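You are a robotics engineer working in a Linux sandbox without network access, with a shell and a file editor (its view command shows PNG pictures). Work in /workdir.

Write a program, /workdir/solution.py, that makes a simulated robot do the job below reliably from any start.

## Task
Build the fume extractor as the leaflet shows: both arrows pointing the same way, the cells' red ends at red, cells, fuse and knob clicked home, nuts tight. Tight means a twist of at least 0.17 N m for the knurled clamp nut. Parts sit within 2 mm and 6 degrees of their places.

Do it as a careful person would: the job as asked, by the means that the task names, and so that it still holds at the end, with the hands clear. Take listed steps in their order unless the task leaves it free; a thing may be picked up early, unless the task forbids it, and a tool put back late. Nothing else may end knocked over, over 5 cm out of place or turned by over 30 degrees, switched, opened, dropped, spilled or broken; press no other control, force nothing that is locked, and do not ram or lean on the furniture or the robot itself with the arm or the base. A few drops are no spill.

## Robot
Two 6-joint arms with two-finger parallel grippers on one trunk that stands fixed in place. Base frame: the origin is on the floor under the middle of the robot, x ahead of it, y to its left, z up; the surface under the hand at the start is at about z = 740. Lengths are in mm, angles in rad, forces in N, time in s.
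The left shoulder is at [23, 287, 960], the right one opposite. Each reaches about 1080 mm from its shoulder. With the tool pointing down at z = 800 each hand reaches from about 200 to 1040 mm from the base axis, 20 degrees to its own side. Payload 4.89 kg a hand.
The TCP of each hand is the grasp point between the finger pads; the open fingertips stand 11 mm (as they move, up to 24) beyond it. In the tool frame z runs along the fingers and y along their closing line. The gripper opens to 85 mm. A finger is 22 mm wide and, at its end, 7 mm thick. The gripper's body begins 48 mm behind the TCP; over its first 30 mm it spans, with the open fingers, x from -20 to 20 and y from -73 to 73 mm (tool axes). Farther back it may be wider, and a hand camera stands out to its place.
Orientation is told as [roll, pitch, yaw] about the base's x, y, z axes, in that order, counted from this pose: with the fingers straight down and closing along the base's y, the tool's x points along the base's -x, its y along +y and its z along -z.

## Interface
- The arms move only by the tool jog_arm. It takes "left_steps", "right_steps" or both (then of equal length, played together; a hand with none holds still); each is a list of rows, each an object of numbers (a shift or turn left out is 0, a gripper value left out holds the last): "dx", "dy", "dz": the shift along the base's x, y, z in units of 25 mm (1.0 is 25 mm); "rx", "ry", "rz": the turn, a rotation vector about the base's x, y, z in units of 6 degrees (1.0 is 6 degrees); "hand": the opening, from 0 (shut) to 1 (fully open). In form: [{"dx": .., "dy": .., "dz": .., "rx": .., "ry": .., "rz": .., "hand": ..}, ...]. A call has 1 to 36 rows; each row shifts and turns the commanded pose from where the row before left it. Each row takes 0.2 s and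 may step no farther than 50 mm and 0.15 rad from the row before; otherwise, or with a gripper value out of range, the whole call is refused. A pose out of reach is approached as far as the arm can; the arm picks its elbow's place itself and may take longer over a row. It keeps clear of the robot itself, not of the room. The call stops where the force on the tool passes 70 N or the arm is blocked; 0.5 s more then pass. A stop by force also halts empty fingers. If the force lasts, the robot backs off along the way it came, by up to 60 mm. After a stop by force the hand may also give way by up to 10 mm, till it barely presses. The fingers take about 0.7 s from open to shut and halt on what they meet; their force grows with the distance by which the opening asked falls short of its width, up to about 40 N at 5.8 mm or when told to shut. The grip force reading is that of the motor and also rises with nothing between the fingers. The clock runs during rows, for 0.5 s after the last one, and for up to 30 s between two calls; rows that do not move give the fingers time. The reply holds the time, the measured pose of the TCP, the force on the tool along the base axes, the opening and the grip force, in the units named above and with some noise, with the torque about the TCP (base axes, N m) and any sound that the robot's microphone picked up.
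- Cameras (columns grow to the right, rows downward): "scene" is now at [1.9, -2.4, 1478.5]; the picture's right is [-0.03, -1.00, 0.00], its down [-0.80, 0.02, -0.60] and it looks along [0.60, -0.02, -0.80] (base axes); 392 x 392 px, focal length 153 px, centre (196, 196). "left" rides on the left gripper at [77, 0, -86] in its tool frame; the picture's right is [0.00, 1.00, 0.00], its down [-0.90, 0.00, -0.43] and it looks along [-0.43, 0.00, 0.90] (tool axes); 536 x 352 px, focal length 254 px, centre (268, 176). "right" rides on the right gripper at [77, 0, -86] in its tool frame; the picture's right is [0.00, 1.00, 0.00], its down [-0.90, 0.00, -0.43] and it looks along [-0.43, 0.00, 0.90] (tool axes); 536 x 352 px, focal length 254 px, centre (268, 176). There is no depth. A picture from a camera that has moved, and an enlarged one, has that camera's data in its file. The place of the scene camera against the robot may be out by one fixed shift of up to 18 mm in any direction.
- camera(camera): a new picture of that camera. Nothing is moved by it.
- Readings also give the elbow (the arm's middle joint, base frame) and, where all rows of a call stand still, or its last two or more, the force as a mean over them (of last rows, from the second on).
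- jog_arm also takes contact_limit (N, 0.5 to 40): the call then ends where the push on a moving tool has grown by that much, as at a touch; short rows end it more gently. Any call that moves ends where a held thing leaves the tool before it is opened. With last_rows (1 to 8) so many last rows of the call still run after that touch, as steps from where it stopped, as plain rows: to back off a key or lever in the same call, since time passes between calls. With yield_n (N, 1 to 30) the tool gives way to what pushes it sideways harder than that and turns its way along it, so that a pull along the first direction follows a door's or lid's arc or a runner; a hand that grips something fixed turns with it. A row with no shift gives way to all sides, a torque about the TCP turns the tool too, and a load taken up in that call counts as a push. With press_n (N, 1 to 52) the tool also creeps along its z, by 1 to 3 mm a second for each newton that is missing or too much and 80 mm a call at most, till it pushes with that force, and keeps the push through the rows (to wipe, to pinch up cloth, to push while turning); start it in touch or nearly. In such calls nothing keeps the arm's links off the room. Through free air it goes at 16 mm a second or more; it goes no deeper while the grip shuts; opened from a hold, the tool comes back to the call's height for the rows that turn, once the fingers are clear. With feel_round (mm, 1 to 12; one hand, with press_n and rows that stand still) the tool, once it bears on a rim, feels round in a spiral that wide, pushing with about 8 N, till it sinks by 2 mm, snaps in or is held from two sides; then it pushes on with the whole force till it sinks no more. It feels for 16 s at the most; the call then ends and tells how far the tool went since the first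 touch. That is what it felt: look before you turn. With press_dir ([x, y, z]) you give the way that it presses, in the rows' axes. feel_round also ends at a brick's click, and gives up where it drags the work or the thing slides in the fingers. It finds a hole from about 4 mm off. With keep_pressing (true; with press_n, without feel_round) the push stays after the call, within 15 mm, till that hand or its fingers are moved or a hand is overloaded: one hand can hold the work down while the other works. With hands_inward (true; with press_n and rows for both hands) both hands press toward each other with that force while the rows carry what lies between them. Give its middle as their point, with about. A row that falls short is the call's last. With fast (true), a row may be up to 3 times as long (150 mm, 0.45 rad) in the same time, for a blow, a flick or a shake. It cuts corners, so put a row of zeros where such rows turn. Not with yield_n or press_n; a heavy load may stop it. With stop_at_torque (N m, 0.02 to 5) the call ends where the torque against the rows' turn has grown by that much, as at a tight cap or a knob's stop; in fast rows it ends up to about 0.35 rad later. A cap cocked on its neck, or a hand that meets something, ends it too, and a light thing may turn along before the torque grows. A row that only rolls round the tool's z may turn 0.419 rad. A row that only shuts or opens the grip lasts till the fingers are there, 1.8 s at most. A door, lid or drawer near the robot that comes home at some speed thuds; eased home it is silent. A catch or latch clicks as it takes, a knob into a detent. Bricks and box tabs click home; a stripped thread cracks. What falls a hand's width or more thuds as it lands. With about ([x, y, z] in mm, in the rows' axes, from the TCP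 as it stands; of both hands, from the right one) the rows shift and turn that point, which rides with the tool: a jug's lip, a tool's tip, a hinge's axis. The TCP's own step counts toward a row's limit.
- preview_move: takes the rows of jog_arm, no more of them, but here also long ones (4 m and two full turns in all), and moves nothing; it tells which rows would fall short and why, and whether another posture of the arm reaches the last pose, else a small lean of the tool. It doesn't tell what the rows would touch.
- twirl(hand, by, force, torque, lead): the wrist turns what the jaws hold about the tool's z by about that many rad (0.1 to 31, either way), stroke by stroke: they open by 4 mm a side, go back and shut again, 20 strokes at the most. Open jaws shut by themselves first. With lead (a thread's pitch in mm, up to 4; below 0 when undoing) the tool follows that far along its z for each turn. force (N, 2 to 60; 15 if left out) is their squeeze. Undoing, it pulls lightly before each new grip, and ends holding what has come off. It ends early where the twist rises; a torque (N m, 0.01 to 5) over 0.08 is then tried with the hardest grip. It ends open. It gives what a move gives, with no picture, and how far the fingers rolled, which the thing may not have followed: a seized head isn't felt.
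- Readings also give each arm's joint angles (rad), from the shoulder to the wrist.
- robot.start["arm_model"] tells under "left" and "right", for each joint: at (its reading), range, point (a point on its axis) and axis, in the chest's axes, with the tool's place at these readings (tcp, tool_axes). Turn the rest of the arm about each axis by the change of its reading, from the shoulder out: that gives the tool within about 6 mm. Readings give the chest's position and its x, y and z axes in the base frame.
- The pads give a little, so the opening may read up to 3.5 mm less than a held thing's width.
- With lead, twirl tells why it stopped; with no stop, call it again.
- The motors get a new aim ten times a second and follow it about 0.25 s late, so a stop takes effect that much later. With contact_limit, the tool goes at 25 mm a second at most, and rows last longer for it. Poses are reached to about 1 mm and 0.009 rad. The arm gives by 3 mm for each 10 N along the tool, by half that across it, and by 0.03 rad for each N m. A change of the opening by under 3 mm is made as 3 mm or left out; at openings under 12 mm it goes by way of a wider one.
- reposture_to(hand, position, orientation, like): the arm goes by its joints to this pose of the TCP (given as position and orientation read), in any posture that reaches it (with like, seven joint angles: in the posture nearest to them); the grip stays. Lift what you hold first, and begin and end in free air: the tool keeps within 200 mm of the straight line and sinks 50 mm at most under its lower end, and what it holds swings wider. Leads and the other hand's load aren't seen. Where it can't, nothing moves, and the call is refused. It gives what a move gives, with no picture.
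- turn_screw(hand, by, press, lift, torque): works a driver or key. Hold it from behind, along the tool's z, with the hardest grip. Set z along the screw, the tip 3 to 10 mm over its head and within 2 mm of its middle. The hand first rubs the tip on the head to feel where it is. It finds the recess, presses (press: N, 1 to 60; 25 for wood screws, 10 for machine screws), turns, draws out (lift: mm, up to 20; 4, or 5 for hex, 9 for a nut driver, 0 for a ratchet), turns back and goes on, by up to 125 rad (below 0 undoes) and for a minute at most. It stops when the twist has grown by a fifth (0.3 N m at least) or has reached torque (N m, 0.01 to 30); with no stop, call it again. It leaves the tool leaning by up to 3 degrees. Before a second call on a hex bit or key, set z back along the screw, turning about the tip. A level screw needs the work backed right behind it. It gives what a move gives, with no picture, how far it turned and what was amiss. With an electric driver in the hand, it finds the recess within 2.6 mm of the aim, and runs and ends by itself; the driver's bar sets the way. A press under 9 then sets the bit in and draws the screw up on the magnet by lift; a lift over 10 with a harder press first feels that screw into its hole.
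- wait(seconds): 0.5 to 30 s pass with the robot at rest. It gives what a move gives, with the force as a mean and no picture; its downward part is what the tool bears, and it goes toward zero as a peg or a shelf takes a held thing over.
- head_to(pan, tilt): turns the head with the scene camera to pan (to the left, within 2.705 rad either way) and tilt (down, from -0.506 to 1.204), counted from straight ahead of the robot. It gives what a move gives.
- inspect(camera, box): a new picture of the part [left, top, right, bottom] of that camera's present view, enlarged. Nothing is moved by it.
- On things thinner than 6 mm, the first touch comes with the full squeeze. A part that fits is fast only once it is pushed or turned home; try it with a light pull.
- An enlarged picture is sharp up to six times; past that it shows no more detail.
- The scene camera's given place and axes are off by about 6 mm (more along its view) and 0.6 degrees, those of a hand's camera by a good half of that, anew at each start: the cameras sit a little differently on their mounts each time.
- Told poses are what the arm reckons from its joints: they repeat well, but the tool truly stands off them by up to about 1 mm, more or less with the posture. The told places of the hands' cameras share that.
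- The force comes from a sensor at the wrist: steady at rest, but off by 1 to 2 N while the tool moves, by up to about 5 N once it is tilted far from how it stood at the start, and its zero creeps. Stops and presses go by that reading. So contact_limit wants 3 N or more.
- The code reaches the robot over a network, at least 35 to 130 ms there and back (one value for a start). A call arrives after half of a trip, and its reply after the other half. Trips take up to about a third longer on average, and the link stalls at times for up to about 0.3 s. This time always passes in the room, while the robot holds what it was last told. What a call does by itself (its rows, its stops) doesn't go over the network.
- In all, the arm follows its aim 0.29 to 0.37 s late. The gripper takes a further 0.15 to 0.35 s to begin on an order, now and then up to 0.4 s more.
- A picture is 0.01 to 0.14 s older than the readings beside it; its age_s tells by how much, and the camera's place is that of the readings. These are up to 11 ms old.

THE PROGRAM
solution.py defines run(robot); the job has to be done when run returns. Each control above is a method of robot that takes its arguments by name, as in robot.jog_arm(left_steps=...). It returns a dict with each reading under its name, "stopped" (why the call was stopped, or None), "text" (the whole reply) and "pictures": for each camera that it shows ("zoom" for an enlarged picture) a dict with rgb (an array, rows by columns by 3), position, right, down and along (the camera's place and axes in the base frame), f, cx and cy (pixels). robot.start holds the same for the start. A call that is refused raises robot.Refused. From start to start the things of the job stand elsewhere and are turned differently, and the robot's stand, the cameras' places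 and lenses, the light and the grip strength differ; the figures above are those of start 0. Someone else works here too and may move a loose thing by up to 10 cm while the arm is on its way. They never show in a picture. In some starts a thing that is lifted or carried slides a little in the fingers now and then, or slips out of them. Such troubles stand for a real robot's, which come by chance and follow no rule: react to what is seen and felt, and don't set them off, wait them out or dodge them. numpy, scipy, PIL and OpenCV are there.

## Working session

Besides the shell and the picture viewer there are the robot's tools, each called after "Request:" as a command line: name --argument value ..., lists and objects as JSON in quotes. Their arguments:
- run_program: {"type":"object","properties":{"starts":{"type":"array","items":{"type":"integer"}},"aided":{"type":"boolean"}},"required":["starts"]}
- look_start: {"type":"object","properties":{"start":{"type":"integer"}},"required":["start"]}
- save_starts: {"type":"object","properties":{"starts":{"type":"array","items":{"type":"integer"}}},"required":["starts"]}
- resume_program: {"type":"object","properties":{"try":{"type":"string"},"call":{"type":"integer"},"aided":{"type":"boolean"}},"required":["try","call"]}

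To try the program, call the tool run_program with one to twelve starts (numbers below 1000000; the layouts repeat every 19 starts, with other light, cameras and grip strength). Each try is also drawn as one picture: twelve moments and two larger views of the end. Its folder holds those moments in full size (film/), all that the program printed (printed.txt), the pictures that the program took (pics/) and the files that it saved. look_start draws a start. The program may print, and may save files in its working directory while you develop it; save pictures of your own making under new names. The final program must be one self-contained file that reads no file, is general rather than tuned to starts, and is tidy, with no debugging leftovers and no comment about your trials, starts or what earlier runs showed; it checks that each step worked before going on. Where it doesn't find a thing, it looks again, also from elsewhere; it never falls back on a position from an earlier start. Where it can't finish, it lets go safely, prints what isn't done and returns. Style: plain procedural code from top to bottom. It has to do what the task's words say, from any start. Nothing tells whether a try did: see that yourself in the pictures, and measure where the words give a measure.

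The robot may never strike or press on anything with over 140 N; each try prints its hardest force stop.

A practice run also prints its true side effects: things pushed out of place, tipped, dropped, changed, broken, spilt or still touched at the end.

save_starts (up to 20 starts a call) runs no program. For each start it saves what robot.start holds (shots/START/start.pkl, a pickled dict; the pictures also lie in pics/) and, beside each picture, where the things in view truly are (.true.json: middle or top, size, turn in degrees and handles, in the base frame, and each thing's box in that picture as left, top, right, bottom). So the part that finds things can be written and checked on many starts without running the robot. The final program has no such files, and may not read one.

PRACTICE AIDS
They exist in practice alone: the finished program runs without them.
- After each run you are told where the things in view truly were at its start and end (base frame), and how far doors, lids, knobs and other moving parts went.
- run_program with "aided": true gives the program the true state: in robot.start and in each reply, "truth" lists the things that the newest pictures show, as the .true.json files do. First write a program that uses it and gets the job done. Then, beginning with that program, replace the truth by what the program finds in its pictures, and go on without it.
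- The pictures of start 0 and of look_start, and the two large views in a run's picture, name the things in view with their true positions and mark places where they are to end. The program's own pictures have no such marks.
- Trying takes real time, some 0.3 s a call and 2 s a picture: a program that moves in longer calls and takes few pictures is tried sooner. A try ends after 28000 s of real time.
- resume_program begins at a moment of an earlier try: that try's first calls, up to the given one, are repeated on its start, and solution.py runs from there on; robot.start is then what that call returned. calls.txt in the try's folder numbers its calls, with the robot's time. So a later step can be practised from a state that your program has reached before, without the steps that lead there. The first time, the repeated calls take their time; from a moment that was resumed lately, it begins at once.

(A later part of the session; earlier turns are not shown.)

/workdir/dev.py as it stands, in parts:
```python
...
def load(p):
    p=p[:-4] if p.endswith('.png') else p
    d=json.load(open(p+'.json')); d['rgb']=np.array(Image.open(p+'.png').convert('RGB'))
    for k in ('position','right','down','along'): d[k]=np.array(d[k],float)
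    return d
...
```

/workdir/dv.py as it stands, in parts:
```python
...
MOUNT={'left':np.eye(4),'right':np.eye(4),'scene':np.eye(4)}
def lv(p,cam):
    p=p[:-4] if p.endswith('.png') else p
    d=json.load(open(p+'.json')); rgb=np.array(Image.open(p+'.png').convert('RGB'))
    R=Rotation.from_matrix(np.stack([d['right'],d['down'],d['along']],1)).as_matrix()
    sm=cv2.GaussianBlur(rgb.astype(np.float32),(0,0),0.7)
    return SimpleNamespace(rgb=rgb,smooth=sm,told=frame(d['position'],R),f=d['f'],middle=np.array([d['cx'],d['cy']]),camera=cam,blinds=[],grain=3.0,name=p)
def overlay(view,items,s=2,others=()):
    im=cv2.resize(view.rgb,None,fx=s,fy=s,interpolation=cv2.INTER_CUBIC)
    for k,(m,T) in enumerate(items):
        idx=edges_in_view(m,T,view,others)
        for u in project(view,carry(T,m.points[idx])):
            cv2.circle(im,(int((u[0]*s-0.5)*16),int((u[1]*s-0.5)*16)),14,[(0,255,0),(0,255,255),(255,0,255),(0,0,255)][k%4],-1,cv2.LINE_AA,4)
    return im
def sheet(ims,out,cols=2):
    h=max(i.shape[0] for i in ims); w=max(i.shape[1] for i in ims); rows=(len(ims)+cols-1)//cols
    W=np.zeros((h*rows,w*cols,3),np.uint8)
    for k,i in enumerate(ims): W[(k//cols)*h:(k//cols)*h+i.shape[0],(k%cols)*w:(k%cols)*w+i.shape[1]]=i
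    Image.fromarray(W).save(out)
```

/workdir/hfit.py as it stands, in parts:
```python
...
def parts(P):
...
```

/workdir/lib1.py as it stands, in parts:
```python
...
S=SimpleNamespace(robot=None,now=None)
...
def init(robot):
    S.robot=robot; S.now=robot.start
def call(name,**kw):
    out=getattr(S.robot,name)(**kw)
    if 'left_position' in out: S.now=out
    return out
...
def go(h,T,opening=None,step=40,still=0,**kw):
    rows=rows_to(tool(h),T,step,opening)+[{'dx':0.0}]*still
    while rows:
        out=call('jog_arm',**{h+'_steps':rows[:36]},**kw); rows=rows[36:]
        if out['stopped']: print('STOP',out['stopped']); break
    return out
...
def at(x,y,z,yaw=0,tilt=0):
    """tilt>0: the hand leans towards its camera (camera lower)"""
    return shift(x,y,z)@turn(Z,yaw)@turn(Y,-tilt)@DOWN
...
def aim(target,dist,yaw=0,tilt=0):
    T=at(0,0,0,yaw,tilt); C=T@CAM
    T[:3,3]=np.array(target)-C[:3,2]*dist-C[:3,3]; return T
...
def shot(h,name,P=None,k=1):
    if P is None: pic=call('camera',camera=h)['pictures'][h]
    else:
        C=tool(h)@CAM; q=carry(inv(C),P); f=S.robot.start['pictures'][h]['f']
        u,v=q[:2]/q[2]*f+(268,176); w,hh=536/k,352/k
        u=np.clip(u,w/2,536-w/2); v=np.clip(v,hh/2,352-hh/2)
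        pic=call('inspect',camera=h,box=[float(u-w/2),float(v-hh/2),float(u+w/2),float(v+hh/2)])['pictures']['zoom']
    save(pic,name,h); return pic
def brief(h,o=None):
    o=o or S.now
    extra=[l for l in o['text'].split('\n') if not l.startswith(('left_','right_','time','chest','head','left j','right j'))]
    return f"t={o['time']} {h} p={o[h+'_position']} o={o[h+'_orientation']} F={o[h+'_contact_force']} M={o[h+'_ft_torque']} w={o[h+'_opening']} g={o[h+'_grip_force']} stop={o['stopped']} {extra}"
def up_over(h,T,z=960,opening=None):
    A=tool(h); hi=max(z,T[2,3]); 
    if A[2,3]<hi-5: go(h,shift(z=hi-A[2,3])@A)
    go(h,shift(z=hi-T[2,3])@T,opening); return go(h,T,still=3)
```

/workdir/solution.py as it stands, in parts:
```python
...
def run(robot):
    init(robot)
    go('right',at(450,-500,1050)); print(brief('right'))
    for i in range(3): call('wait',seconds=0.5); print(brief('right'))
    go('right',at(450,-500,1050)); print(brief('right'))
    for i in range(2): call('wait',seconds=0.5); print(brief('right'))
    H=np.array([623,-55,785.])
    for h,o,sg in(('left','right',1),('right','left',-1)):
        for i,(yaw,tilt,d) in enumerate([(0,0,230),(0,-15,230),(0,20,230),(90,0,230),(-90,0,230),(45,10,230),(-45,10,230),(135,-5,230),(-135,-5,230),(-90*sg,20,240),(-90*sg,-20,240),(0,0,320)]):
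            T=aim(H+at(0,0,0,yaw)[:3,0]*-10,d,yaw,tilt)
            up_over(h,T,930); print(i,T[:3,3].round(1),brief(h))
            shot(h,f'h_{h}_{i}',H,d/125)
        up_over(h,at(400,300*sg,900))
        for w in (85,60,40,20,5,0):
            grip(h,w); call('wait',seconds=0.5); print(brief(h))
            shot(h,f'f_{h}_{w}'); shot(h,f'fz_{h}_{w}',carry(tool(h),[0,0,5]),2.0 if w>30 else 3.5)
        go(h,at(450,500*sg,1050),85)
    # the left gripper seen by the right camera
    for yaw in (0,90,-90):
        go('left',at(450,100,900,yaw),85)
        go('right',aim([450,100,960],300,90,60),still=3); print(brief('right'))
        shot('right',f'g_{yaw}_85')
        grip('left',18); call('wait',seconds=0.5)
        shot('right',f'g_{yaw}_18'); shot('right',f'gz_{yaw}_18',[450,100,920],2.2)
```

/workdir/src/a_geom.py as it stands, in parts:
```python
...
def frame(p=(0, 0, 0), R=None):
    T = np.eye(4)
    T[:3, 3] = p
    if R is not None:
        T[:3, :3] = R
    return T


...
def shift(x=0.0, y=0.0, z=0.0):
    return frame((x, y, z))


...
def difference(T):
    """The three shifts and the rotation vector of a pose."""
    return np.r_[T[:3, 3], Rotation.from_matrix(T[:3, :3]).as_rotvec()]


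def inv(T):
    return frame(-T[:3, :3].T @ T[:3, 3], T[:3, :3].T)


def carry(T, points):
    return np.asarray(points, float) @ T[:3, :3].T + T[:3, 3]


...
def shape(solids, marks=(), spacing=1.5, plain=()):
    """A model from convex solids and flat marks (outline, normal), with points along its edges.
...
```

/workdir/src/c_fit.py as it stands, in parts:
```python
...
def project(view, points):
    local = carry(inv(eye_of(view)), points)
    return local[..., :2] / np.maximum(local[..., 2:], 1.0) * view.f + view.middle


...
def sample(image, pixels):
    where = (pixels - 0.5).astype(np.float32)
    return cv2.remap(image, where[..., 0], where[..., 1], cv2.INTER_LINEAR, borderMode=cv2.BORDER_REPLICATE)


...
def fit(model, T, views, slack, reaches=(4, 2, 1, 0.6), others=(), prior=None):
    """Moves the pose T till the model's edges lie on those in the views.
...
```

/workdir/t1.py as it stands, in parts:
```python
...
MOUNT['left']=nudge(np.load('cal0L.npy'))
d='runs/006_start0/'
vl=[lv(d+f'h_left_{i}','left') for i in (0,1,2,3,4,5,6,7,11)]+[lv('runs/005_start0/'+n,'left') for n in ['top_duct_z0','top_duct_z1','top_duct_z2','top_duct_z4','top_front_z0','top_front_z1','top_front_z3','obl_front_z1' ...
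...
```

View /workdir/pics/a.png

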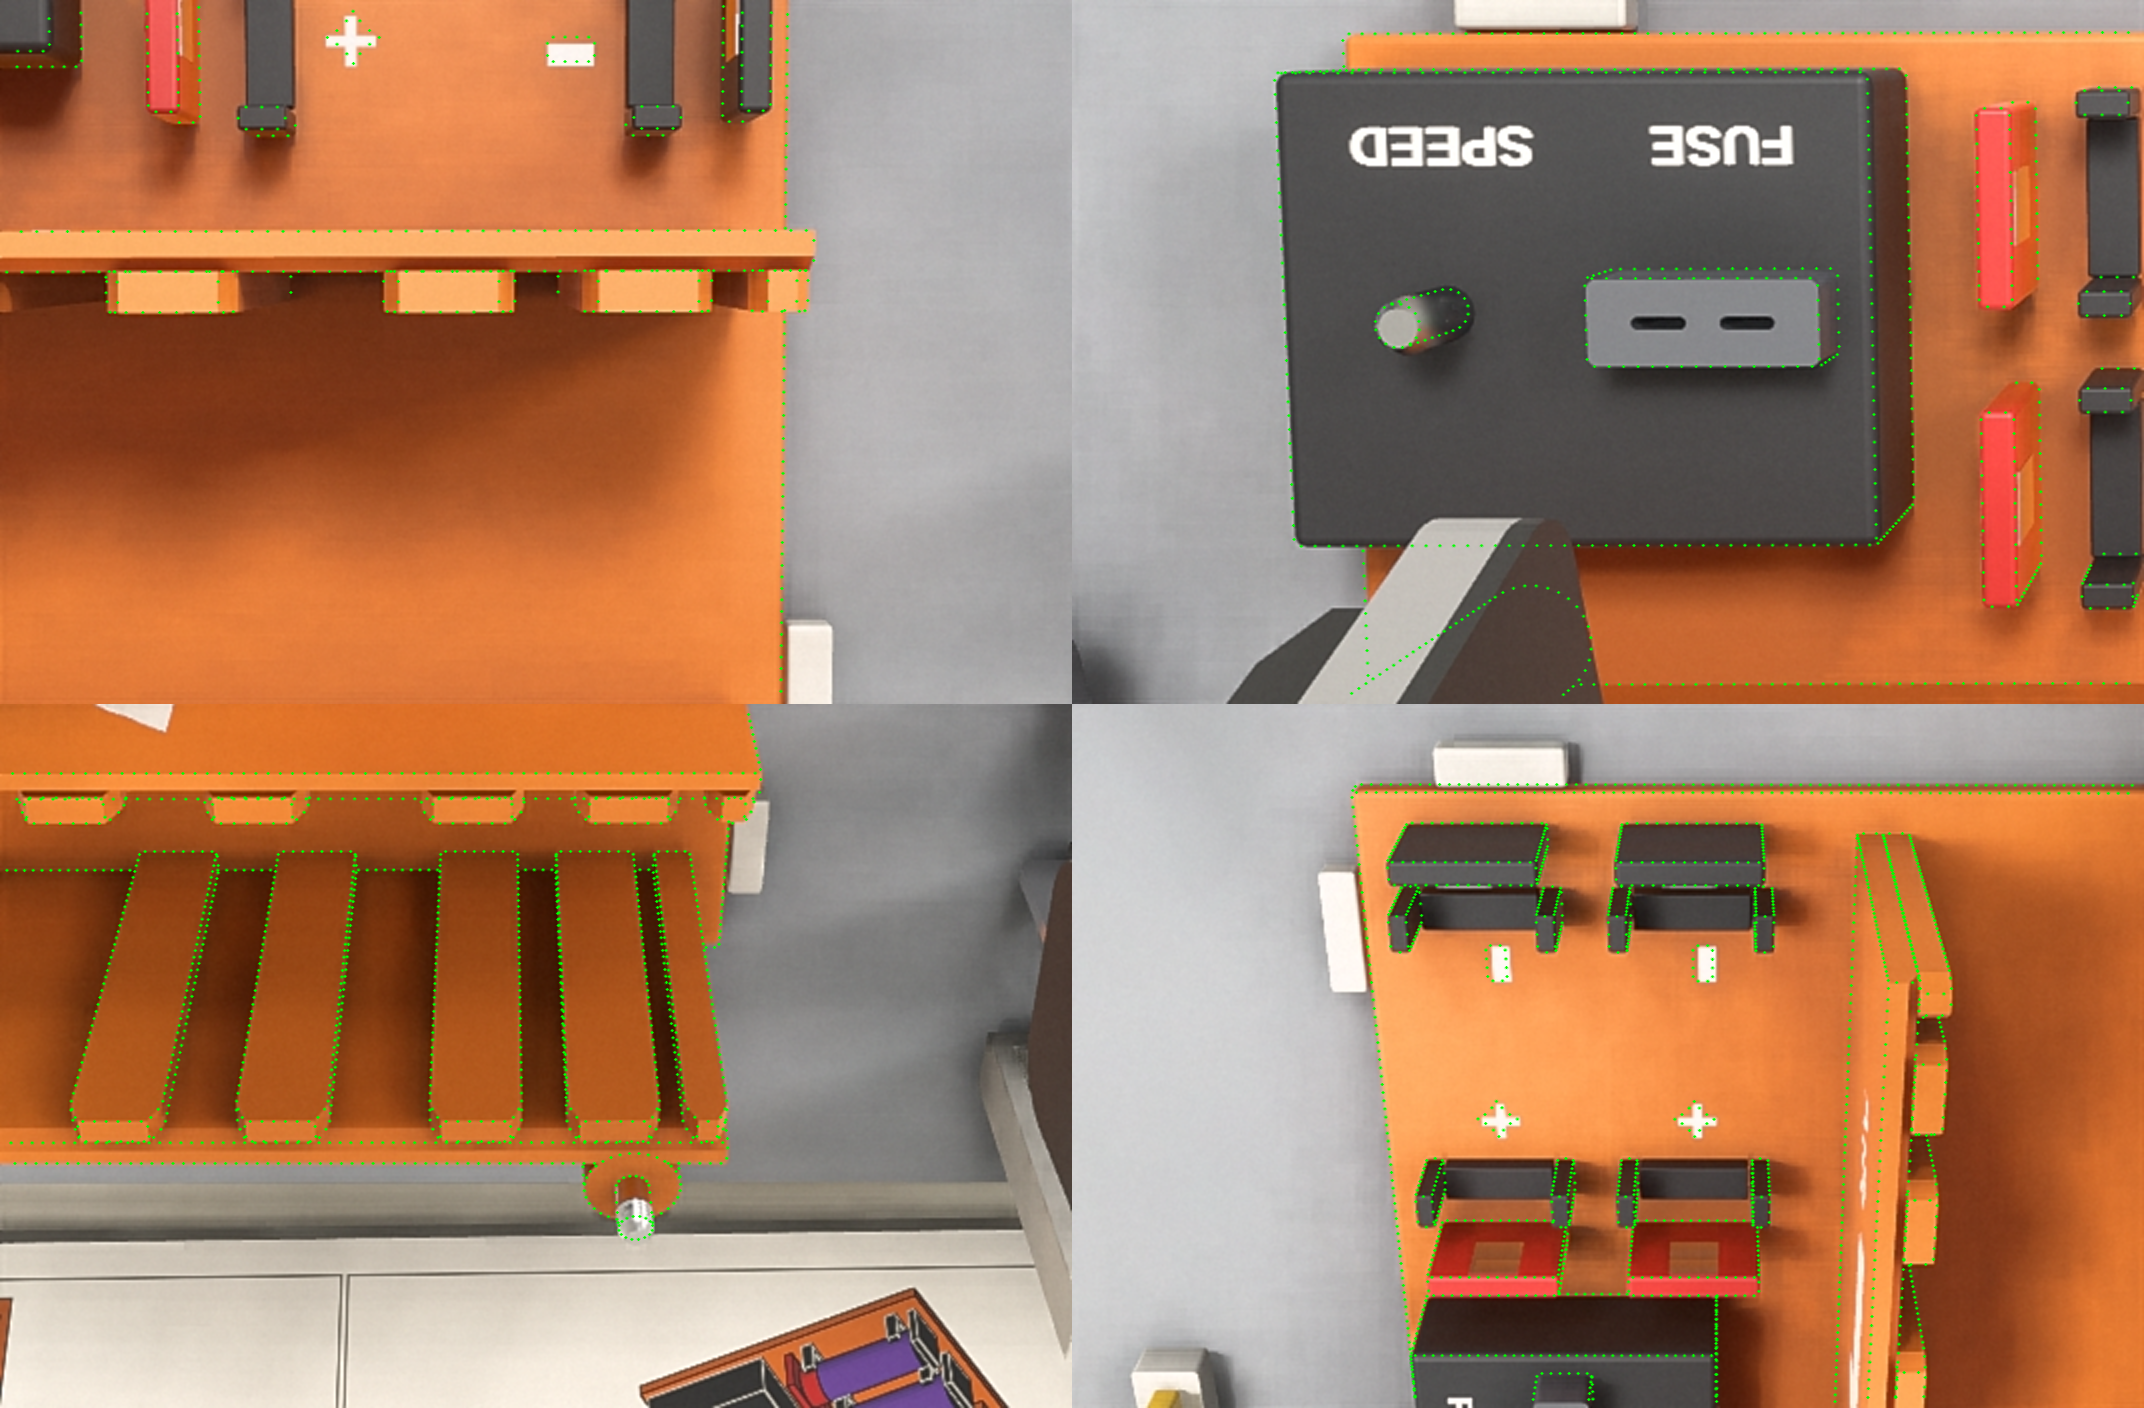

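```bash
cd /workdir; cat >> dv.py <<'EOF'
DOWN=frame(R=np.diag([-1.,1.,-1.]))
def lv2(p):
    p=p[:-4] if p.endswith('.png') else p
    d=json.load(open(p+'.json')); v=lv(p,d['camera']); v.now=d['now']
    v.tools={h:frame(v.now[h+'_position'],Rotation.from_euler('xyz',v.now[h+'_orientation']).as_matrix())@DOWN for h in('left','right')}
    return v
EOF
cat > t2.py <<'EOF'
from pfit import *
import pickle
np.set_printoptions(suppress=True,linewidth=200)
P,M,T=pickle.load(open('h0.pkl','rb')); MOUNT.update(M)
d='runs/006_start0/'
for h in('left','right'):
    print(np.array([difference(inv(v.tools[h])@v.told) for v in [lv2(f) for f in sorted(glob.glob(d+f'h_{h}_*.png'))]]).round(4)[:6])
def tip(w): return 11+np.sqrt(57.5**2-(37-(85.4-w)/2)**2)-44
def pads(w,t=7.,s=1.,hw=11,L=37.5,dz=0):
    z=tip(w)+dz; out=[]
    for k in(-1,1):
        for a,b in((w/2,w/2+s),(w/2+s,w/2+t)):
            o=[(-hw,z-L),(hw,z-L)]+[(sx*(hw-4+4*np.cos(q)),z-4+4*np.sin(q)) for sx in(-1,1) for q in np.radians([0,30,60,90])]
            out.append(np.array([(x,k*y,zz) for x,zz in o for y in(a,b)]))
    return out
ims=[]
for h in('left','right'):
  for w in (85,60,40,20,5,0):
    v=lv2(d+f'fz_{h}_{w}'); ww=v.now[h+'_opening']
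    res=[]
    for k in (0,2):
        m=shape(pads(ww)[k:k+2],spacing=1)
        r=fit(m,v.tools[h],[v],[2,2,2,.01,.01,.01],(2,1,.5,.3)); res.append((m,r.T))
        print(h,ww,difference(inv(v.tools[h])@r.T)[:3].round(2),round(r.support,2),r.doubt[:3].round(2))
    if w in(60,20): ims.append(overlay(v,res))
sheet(ims,'pics/a.png')
v=lv2(d+'gz_90_18'); T=v.tools['left']
import dev
def orth(v,T,ex,ey,xr,yr,s=6):
    xs=np.arange(xr[0],xr[1],1/s); ys=np.arange(yr[0],yr[1],1/s); A,B=np.meshgrid(xs,ys)
    im=sample(v.rgb,project(v,carry(T,A[...,None]*ex+B[...,None]*ey)))
    im=np.clip(255*(im/255.)**0.55,0,255).astype(np.uint8); ov=im.copy()
    for x in range(-300,300,10):
        c=int((x-xr[0])*s); cv2.line(ov,(c,0),(c,9999),(0,255,255),1); cv2.putText(ov,str(x),(c+1,12),0,.4,(255,0,0)); cv2.putText(im,str(x),(c+1,12),0,.4,(255,0,0))
        c=int((x-yr[0])*s); cv2.line(ov,(0,c),(9999,c),(0,255,255),1); cv2.putText(ov,str(x),(1,c-1),0,.4,(255,0,0));cv2.putText(im,str(x),(1,c-1),0,.4,(255,0,0))
    return cv2.addWeighted(im,.7,ov,.3,0)
v2=lv2(d+'g_0_18')
sheet([orth(v,T@shift(x=10),Y,Z,(-80,80),(-130,30)),orth(v2,v2.tools['left'],X,Z,(-70,110),(-170,30),5)],'pics/b.png')
EOF
python3 t2.py
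```

```text
[[ 76.8      0.5    -86.3     -0.3484  -0.3495   1.543 ]
 [ 76.5615   0.5206 -86.27    -0.3489  -0.348    1.5439]
 [ 76.8261  -0.2748 -86.3445  -0.3499  -0.3501   1.5441]
 [ 76.2256   0.4329 -86.3537  -0.3488  -0.3492   1.5439]
 [ 76.5166   0.5944 -86.266   -0.3484  -0.3499   1.5432]
 [ 76.3601  -0.4308 -86.5703  -0.3501  -0.3473   1.5437]]
[[ 76.4      0.6    -86.1     -0.3473  -0.3497   1.543 ]
 [ 76.4963   0.5329 -86.0174  -0.3475  -0.3491   1.5433]
 [ 77.2744  -0.4059 -85.7166  -0.3506  -0.349    1.5438]
 [ 76.4644   0.7466 -86.1727  -0.3478  -0.3491   1.5431]
 [ 76.5936   0.7974 -86.0783  -0.3479  -0.3491   1.5434]
 [ 76.6004  -0.3078 -85.9     -0.3488  -0.3492   1.5421]]
left 85.0 [ 0.06  0.35 -0.68] 0.62 [0.99 0.69 0.98]
left 85.0 [ 0.26  0.78 -0.85] 0.56 [1.17 0.69 1.12]
left 60.5 [-0.69  0.57 -0.7 ] 0.62 [0.7  0.33 0.77]
left 60.5 [-0.49  0.47 -1.23] 0.58 [0.98 0.35 0.97]
left 40.2 [-0.3   0.09 -0.23] 0.53 [1.21 0.45 1.28]
left 40.2 [-0.35  0.6  -0.24] 0.52 [1.14 0.25 1.26]
left 20.3 [-0.27  0.09 -0.2 ] 0.44 [1.27 0.29 1.32]
left 20.3 [-0.32  0.13 -0.26] 0.26 [1.23 0.25 1.34]
left 4.5 [-0.42  0.52 -0.16] 0.4 [1.26 0.14 1.38]
left 4.5 [-0.35 -0.34 -0.24] 0.56 [1.25 0.08 1.35]
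left 0.0 [-0.4   0.98 -0.26] 0.59 [1.28 0.11 1.37]
left 0.0 [-0.39 -0.01 -0.28] 0.41 [1.27 0.12 1.38]
right 85.0 [ 0.72  0.24 -0.57] 0.71 [0.96 0.49 0.76]
right 85.0 [ 1.04  0.01 -0.42] 0.67 [0.93 0.62 0.91]
right 59.8 [-0.09 -0.19 -0.48] 0.58 [0.88 0.37 0.91]
right 59.8 [0.31 0.67 0.18] 0.54 [0.89 0.45 1.01]
right 39.9 [-0.07 -0.13 -0.28] 0.57 [1.07 0.29 1.43]
right 39.9 [-0.13  0.28  0.43] 0.55 [0.92 0.28 1.23]
right 19.9 [-0.21 -0.09  0.18] 0.46 [0.96 0.15 1.31]
right 19.9 [0.23 0.21 0.33] 0.48 [0.81 0.15 1.08]
right 4.5 [-0.06  0.1  -0.1 ] 0.35 [0.98 0.1  1.43]
right 4.5 [-0.1   0.06 -0.02] 0.41 [0.98 0.1  1.5 ]
right 0.0 [-0.1   0.12 -0.12] 0.51 [1.02 0.09 1.52]
right 0.0 [ 0.23 -0.32  0.18] 0.54 [1.31 0.09 1.48]
```

View /workdir/pics/a.png

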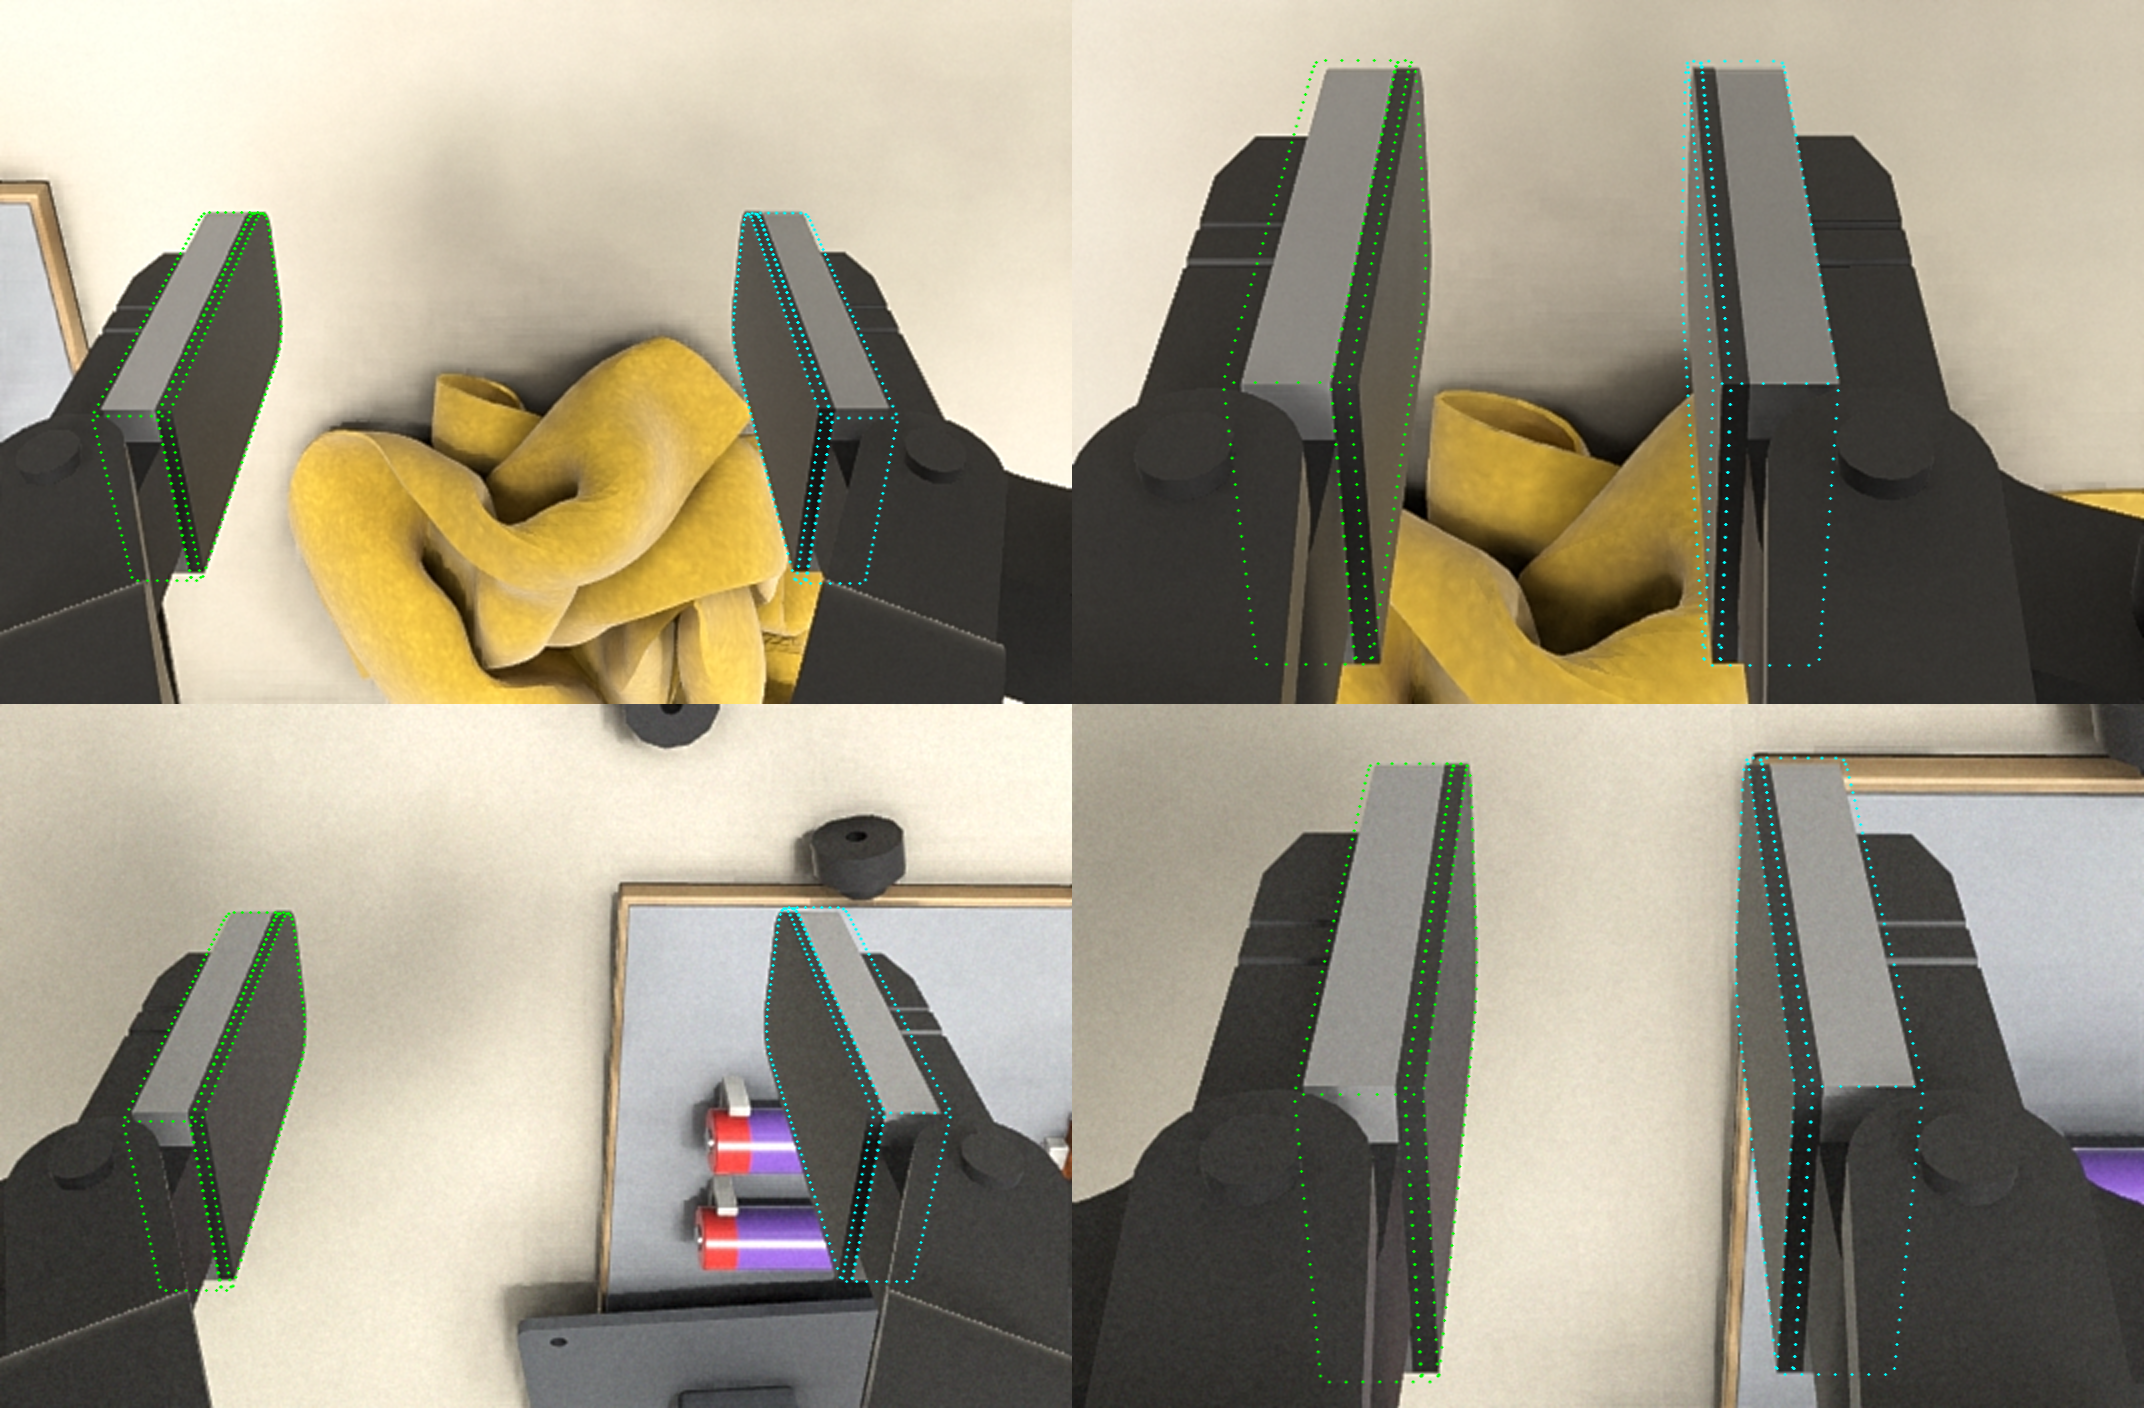

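View /workdir/pics/b.png

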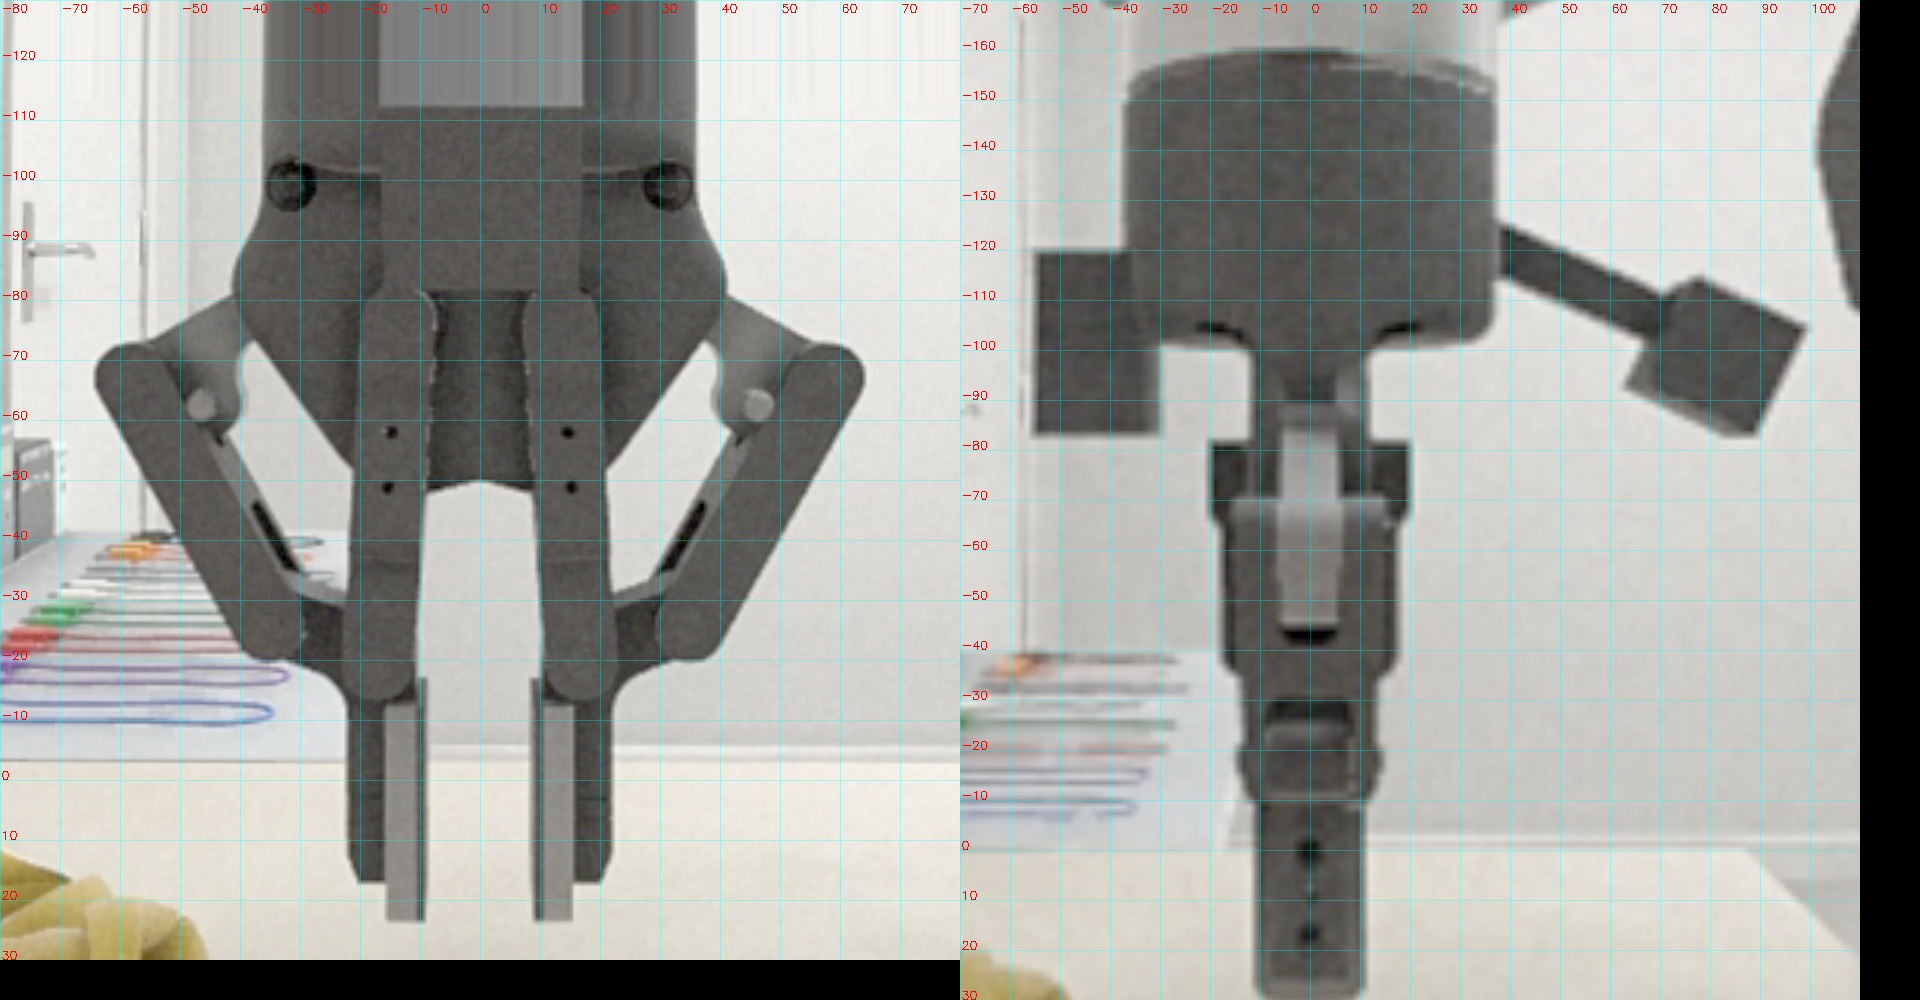

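```bash
cd /workdir; cat > solution.py <<'EOF'
import sys
sys.path.insert(0,'/workdir')
from lib1 import *
def run(robot):
    init(robot)
    go('right',at(450,-500,1050))
    H=np.array([623,-55,785.]); T0=aim(H-[10,0,0],220)
    up_over('left',T0)
    cmd=np.zeros(3)
    moves=[(0,0,0),(0,0,0),(.3,0,0),(.3,0,0),(.3,0,0),(.3,0,0),(-.3,0,0),(-.3,0,0),(-.3,0,0),(-.3,0,0),(0,.3,0),(0,.3,0),(0,.3,0),(0,.3,0),(0,-.3,0),(0,-.3,0),(0,-.3,0),(0,-.3,0),(0,0,-5),(0,0,-5),(0,0,-5),(0,0,-5),(0,0,20),(0,0,-20),(0,0,20),(10,0,0),(-10,0,0),(0,10,0),(0,-10,0)]
    for i,m in enumerate(moves):
        cmd+=m
        call('jog_arm',left_steps=[dict(dx=m[0]/25,dy=m[1]/25,dz=m[2]/25),{'dx':0.},{'dx':0.}])
        a=np.array(S.now['left_position'])
        pic=shot('left',f'm_{i:02d}',H,1.8)
        call('wait',seconds=0.5)
        print(m,(a-T0[:3,3]-cmd).round(1),(np.array(S.now['left_position'])-T0[:3,3]-cmd).round(1),S.now['left_orientation'],(pic['position']-T0[:3,3]-cmd).round(1),np.round(pic['down'],4),np.round(pic['right'],4))
EOF
```

```text
(no output)
```

Request:
run_program --starts '[0]' --aided true

```text
start 0: the program ran to its end; ended at 81 s after 90 calls; force stops 0; side effects: none; picture: runs/007_start0/film.png
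truly, at the start (base frame, mm): wire guard middle [543.0, 105.0, 780.0], turned 0.0 degrees; dust filter middle [645.0, 105.0, 780.0], turned 0.0 degrees; pleated filter middle [735.0, 105.0, 780.0], turned 0.0 degrees; carbon filter middle [499.0, 105.0, 780.0], turned 0.0 degrees; fan insert middle [752.0, 209.0, 752.0], turned -99.0 degrees; wire guard middle [689.0, 105.0, 780.0], turned 0.0 degrees; duct cover middle [665.0, -228.0, 770.0], turned -84.0 degrees; lithium cell middle [585.0, -215.0, 763.0], turned -90.0 degrees; knurled clamp nut middle [458.0, -212.0, 751.0], turned -76.0 degrees; lithium cell middle [545.0, -215.0, 763.0], turned -90.0 degrees; knurled clamp nut middle [411.0, -266.0, 748.0], turned 175.0 degrees; flat fuse middle [499.0, -95.0, 761.0], turned -90.0 degrees; speed control knob middle [450.0, -111.0, 748.0], turned -102.0 degrees; extractor housing middle [623.0, -55.0, 787.0], turned -90.0 degrees; yellow towel middle [611.0, 331.0, 762.0], its own corners [[663.0, 442.0, 747.0], [567.0, 430.0, 741.0], [550.0, 373.0, 749.0], [689.0, 239.0, 741.0]], 20% lying open; extractor kit board middle [621.0, -55.0, 752.0], turned -90.0 degrees
truly, at the end (base frame, mm): wire guard middle [543.0, 105.0, 780.0], turned 0.0 degrees; dust filter middle [645.0, 105.0, 780.0], turned 0.0 degrees; pleated filter middle [735.0, 105.0, 780.0], turned 0.0 degrees; carbon filter middle [499.0, 105.0, 780.0], turned 0.0 degrees; fan insert middle [752.0, 209.0, 752.0], turned -99.0 degrees; wire guard middle [689.0, 105.0, 780.0], turned 0.0 degrees; duct cover middle [665.0, -228.0, 770.0], turned -84.0 degrees; lithium cell middle [585.0, -215.0, 763.0], turned -90.0 degrees; knurled clamp nut middle [458.0, -212.0, 751.0], turned -76.0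 degrees; lithium cell middle [545.0, -215.0, 763.0], turned -90.0 degrees; knurled clamp nut middle [411.0, -266.0, 748.0], turned 175.0 degrees; flat fuse middle [499.0, -95.0, 761.0], turned -90.0 degrees; speed control knob middle [450.0, -111.0, 748.0], turned -102.0 degrees; extractor housing middle [623.0, -55.0, 787.0], turned -90.0 degrees; extractor kit board middle [621.0, -55.0, 752.0], turned -90.0 degrees; extractor leaflet middle [887.0, -46.0, 873.0], turned -89.0 degrees
.0] [-76.6   0.3  86.4] [ 9.028e-01 -6.000e-04  4.300e-01] [ 9.e-04  1.e+00 -7.e-04]
(0, 0.3, 0) [-0.1  0.8  0.3] [-0.1  0.7  0.2] [0.0, 0.0, 0.0] [-76.5   1.   86.8] [ 9.027e-01 -3.000e-04  4.303e-01] [ 6.e-04  1.e+00 -5.e-04]
(0, 0.3, 0) [-0.1  0.4  0.2] [-0.1  0.5  0.2] [0.0, 0.0, 0.0] [-76.5   0.6  86.7] [ 9.027e-01 -4.000e-04  4.302e-01] [ 7.e-04  1.e+00 -5.e-04]
(0, -0.3, 0) [-0.1  0.8  0.2] [-0.1  0.7  0.2] [0.0, 0.0, 0.0] [-76.5   1.   86.7] [ 9.027e-01 -3.000e-04  4.302e-01] [ 7.e-04  1.e+00 -5.e-04]
(0, -0.3, 0) [0.  0.  0.1] [0.1 0.  0.2] [0.0, 0.0, 0.0] [-76.7   0.3  86.4] [ 9.029e-01 -9.000e-04  4.301e-01] [ 1.3e-03  1.0e+00 -5.0e-04]
(0, -0.3, 0) [0.1 0.4 0.2] [0.1 0.4 0.2] [0.0, 0.0, 0.0] [-76.7   0.6  86.5] [ 9.028e-01 -8.000e-04  4.301e-01] [ 1.3e-03  1.0e+00 -6.0e-04]
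(0, -0.3, 0) [0.1 0.7 0.2] [0.  0.6 0.2] [0.0, 0.0, 0.0] [-76.7   0.9  86.5] [ 9.028e-01 -8.000e-04  4.301e-01] [ 1.3e-03  1.0e+00 -6.0e-04]
(0, 0, -5) [-0.1  0.6 -0. ] [-0.1  0.6 -0. ] [0.0, 0.0, 0.0] [-76.6   1.   86.3] [ 9.026e-01 -5.000e-04  4.303e-01] [ 8.e-04  1.e+00 -5.e-04]
(0, 0, -5) [ 0.   0.6 -0.1] [ 0.   0.6 -0. ] [0.0, 0.0, 0.0] [-76.8   0.9  86.5] [ 9.026e-01 -5.000e-04  4.303e-01] [ 8.e-04  1.e+00 -4.e-04]
(0, 0, -5) [ 0.   0.6 -0.1] [ 0.   0.6 -0.1] [0.0, 0.0, 0.0] [-76.6   0.8  86.5] [ 9.029e-01 -8.000e-04  4.300e-01] [ 1.1e-03  1.0e+00 -5.0e-04]
(0, 0, -5) [-0.1  0.5 -0.1] [-0.1  0.5 -0. ] [0.0, 0.0, 0.0] [-76.7   0.9  86.4] [ 0.9028 -0.001   0.43  ] [ 1.2e-03  1.0e+00 -2.0e-04]
(0, 0, 20) [-0.1  0.2  0.2] [-0.1  0.3  0.1] [0.0, 0.0, 0.0] [-76.6   0.7  86.3] [ 9.027e-01 -4.000e-04  4.302e-01] [ 7.e-04  1.e+00 -6.e-04]
(0, 0, -20) [-0.1  0.4  0.1] [-0.1  0.4  0.2] [0.0, 0.0, 0.0] [-76.6   0.8  86.4] [ 9.028e-01 -6.000e-04  4.303e-01] [ 9.e-04  1.e+00 -5.e-04]
(0, 0, 20) [-0.1  0.3 -0.2] [-0.1  0.3 -0. ] [0.0, 0.0, 0.0] [-76.6   0.6  86.1] [ 9.028e-01 -5.000e-04  4.301e-01] [ 7.e-04  1.e+00 -4.e-04]
(10, 0, 0) [-0.4  1.  -0.2] [-0.5  0.9 -0.1] [0.0, 0.0, 0.0] [-76.9   1.2  86.3] [ 9.025e-01 -3.000e-04  4.306e-01] [ 7.e-04  1.e+00 -7.e-04]
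(-10, 0, 0) [ 0.4  0.1 -0.1] [ 0.5  0.2 -0.2] [0.0, 0.0, 0.0] [-76.2   0.7  86.2] [ 9.027e-01 -6.000e-04  4.301e-01] [ 9.e-04  1.e+00 -5.e-04]
(0, 10, 0) [-0.4  0.4 -0.1] [-0.4  0.3 -0.1] [0.0, 0.0, 0.0] [-77.    0.7  86.3] [ 9.028e-01 -3.000e-04  4.300e-01] [ 7.e-04  1.e+00 -8.e-04]
(0, -10, 0) [ 0.3  0.5 -0.1] [ 0.3  0.6 -0.1] [0.0, 0.0, 0.0] [-76.    0.7  86.4] [ 9.027e-01 -5.000e-04  4.302e-01] [ 7.e-04  1.e+00 -4.e-04]
```

```bash
cd /workdir; cat > t3.py <<'EOF'
from pfit import *
from hfit import parts
import pickle
np.set_printoptions(suppress=True,linewidth=200)
P,M,T=pickle.load(open('h0.pkl','rb')); MOUNT.update(M); m=shape(*parts(P))
moves=[(0,0,0),(0,0,0),(.3,0,0),(.3,0,0),(.3,0,0),(.3,0,0),(-.3,0,0),(-.3,0,0),(-.3,0,0),(-.3,0,0),(0,.3,0),(0,.3,0),(0,.3,0),(0,.3,0),(0,-.3,0),(0,-.3,0),(0,-.3,0),(0,-.3,0),(0,0,-5),(0,0,-5),(0,0,-5),(0,0,-5),(0,0,20),(0,0,-20),(0,0,20),(10,0,0),(-10,0,0),(0,10,0),(0,-10,0)]
c=np.zeros(3)
for i,mv in enumerate(moves):
    c+=mv
    v=lv2(f'runs/007_start0/m_{i:02d}'); r=fit(m,T,[v],[2,2,2,.02,.02,.02],(1,.5))
    if i==0: p0=v.tools['left'][:3,3].copy(); c0=v.told[:3,3].copy()
    print(mv,'cmd',c.round(1),'tcp-cmd',(v.tools['left'][:3,3]-p0-c).round(1),'cam-cmd',(v.told[:3,3]-c0-c).round(1),'housing',(r.T[:3,3]-T[:3,3]).round(2))
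EOF
python3 t3.py
```

```text
(0, 0, 0) cmd [0. 0. 0.] tcp-cmd [0. 0. 0.] cam-cmd [0. 0. 0.] housing [ 0.02  0.06 -0.19]
(0, 0, 0) cmd [0. 0. 0.] tcp-cmd [0. 0. 0.] cam-cmd [0. 0. 0.] housing [ 0.02  0.05 -0.22]
(0.3, 0, 0) cmd [0.3 0.  0. ] tcp-cmd [ 0.7  0.1 -0.2] cam-cmd [ 0.8 -0.1  0. ] housing [ 0.18  0.02 -0.11]
(0.3, 0, 0) cmd [0.6 0.  0. ] tcp-cmd [ 0.4  0.  -0.1] cam-cmd [ 0.4 -0.2  0.1] housing [ 0.07 -0.07 -0.03]
(0.3, 0, 0) cmd [0.9 0.  0. ] tcp-cmd [ 0.1  0.  -0.1] cam-cmd [ 0.1 -0.2  0.1] housing [ 0.08 -0.06 -0.05]
(0.3, 0, 0) cmd [1.2 0.  0. ] tcp-cmd [ 0.9  0.  -0.2] cam-cmd [ 0.9 -0.3  0.1] housing [ 0.1  -0.2  -0.13]
(-0.3, 0, 0) cmd [0.9 0.  0. ] tcp-cmd [ 1.2  0.  -0.1] cam-cmd [ 1.1 -0.3  0.2] housing [ 0.03 -0.19 -0.08]
(-0.3, 0, 0) cmd [0.6 0.  0. ] tcp-cmd [ 0.3  0.1 -0.1] cam-cmd [ 0.5 -0.3  0. ] housing [ 0.19 -0.29 -0.2 ]
(-0.3, 0, 0) cmd [0.3 0.  0. ] tcp-cmd [ 0.6  0.1 -0.1] cam-cmd [ 0.8 -0.3  0. ] housing [ 0.2  -0.28 -0.17]
(-0.3, 0, 0) cmd [-0.  0.  0.] tcp-cmd [ 0.9  0.1 -0.1] cam-cmd [ 1.1 -0.3  0. ] housing [ 0.18 -0.29 -0.16]
(0, 0.3, 0) cmd [-0.   0.3  0. ] tcp-cmd [0.3 0.4 0. ] cam-cmd [ 0.4 -0.   0. ] housing [ 0.08 -0.23 -0.27]
(0, 0.3, 0) cmd [-0.   0.6  0. ] tcp-cmd [0.3 0.2 0. ] cam-cmd [ 0.4 -0.2  0. ] housing [ 0.06 -0.13 -0.29]
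(0, 0.3, 0) cmd [-0.   0.9  0. ] tcp-cmd [0.3 0.9 0.2] cam-cmd [0.5 0.5 0.4] housing [ 0.23 -0.07  0.12]
(0, 0.3, 0) cmd [-0.   1.2  0. ] tcp-cmd [0.3 0.5 0.1] cam-cmd [0.5 0.1 0.3] housing [ 0.24 -0.15  0.07]
(0, -0.3, 0) cmd [-0.   0.9  0. ] tcp-cmd [0.3 0.9 0.1] cam-cmd [0.5 0.5 0.3] housing [ 0.23 -0.07  0.07]
(0, -0.3, 0) cmd [-0.   0.6  0. ] tcp-cmd [0.4 0.1 0. ] cam-cmd [ 0.3 -0.2  0. ] housing [ 0.07 -0.15 -0.28]
(0, -0.3, 0) cmd [-0.   0.3  0. ] tcp-cmd [0.5 0.5 0.1] cam-cmd [0.3 0.1 0.1] housing [ 0.05 -0.15 -0.24]
(0, -0.3, 0) cmd [-0. -0.  0.] tcp-cmd [0.5 0.8 0.1] cam-cmd [0.3 0.4 0.1] housing [ 0.03 -0.16 -0.23]
(0, 0, -5) cmd [-0. -0. -5.] tcp-cmd [ 0.3  0.7 -0.1] cam-cmd [ 0.4  0.5 -0.1] housing [ 0.2   0.01 -0.42]
(0, 0, -5) cmd [ -0.  -0. -10.] tcp-cmd [ 0.4  0.7 -0.2] cam-cmd [0.2 0.4 0.1] housing [-0.03 -0.08 -0.14]
(0, 0, -5) cmd [ -0.  -0. -15.] tcp-cmd [ 0.4  0.7 -0.2] cam-cmd [0.4 0.3 0.1] housing [ 0.16 -0.2  -0.06]
(0, 0, -5) cmd [ -0.  -0. -20.] tcp-cmd [ 0.3  0.6 -0.2] cam-cmd [0.3 0.4 0. ] housing [-0.05 -0.02 -0.14]
(0, 0, 20) cmd [-0. -0.  0.] tcp-cmd [0.3 0.3 0.1] cam-cmd [ 0.4  0.2 -0.1] housing [ 0.1  -0.13 -0.24]
(0, 0, -20) cmd [ -0.  -0. -20.] tcp-cmd [0.3 0.5 0. ] cam-cmd [0.4 0.3 0. ] housing [ 0.19  0.02 -0.18]
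(0, 0, 20) cmd [-0. -0.  0.] tcp-cmd [ 0.3  0.4 -0.3] cam-cmd [ 0.4  0.1 -0.3] housing [ 0.05 -0.12 -0.22]
(10, 0, 0) cmd [10. -0.  0.] tcp-cmd [ 0.   1.1 -0.3] cam-cmd [ 0.1  0.7 -0.1] housing [ 0.12 -0.22 -0.13]
(-10, 0, 0) cmd [ 0. -0.  0.] tcp-cmd [ 0.8  0.2 -0.2] cam-cmd [ 0.8  0.2 -0.2] housing [ 0.04  0.09 -0.31]
(0, 10, 0) cmd [ 0. 10.  0.] tcp-cmd [ 0.   0.5 -0.2] cam-cmd [ 0.   0.2 -0.1] housing [-0.02 -0.1  -0.12]
(0, -10, 0) cmd [0. 0. 0.] tcp-cmd [ 0.7  0.6 -0.2] cam-cmd [1.  0.2 0. ] housing [ 0.2  -0.16 -0.08]
```

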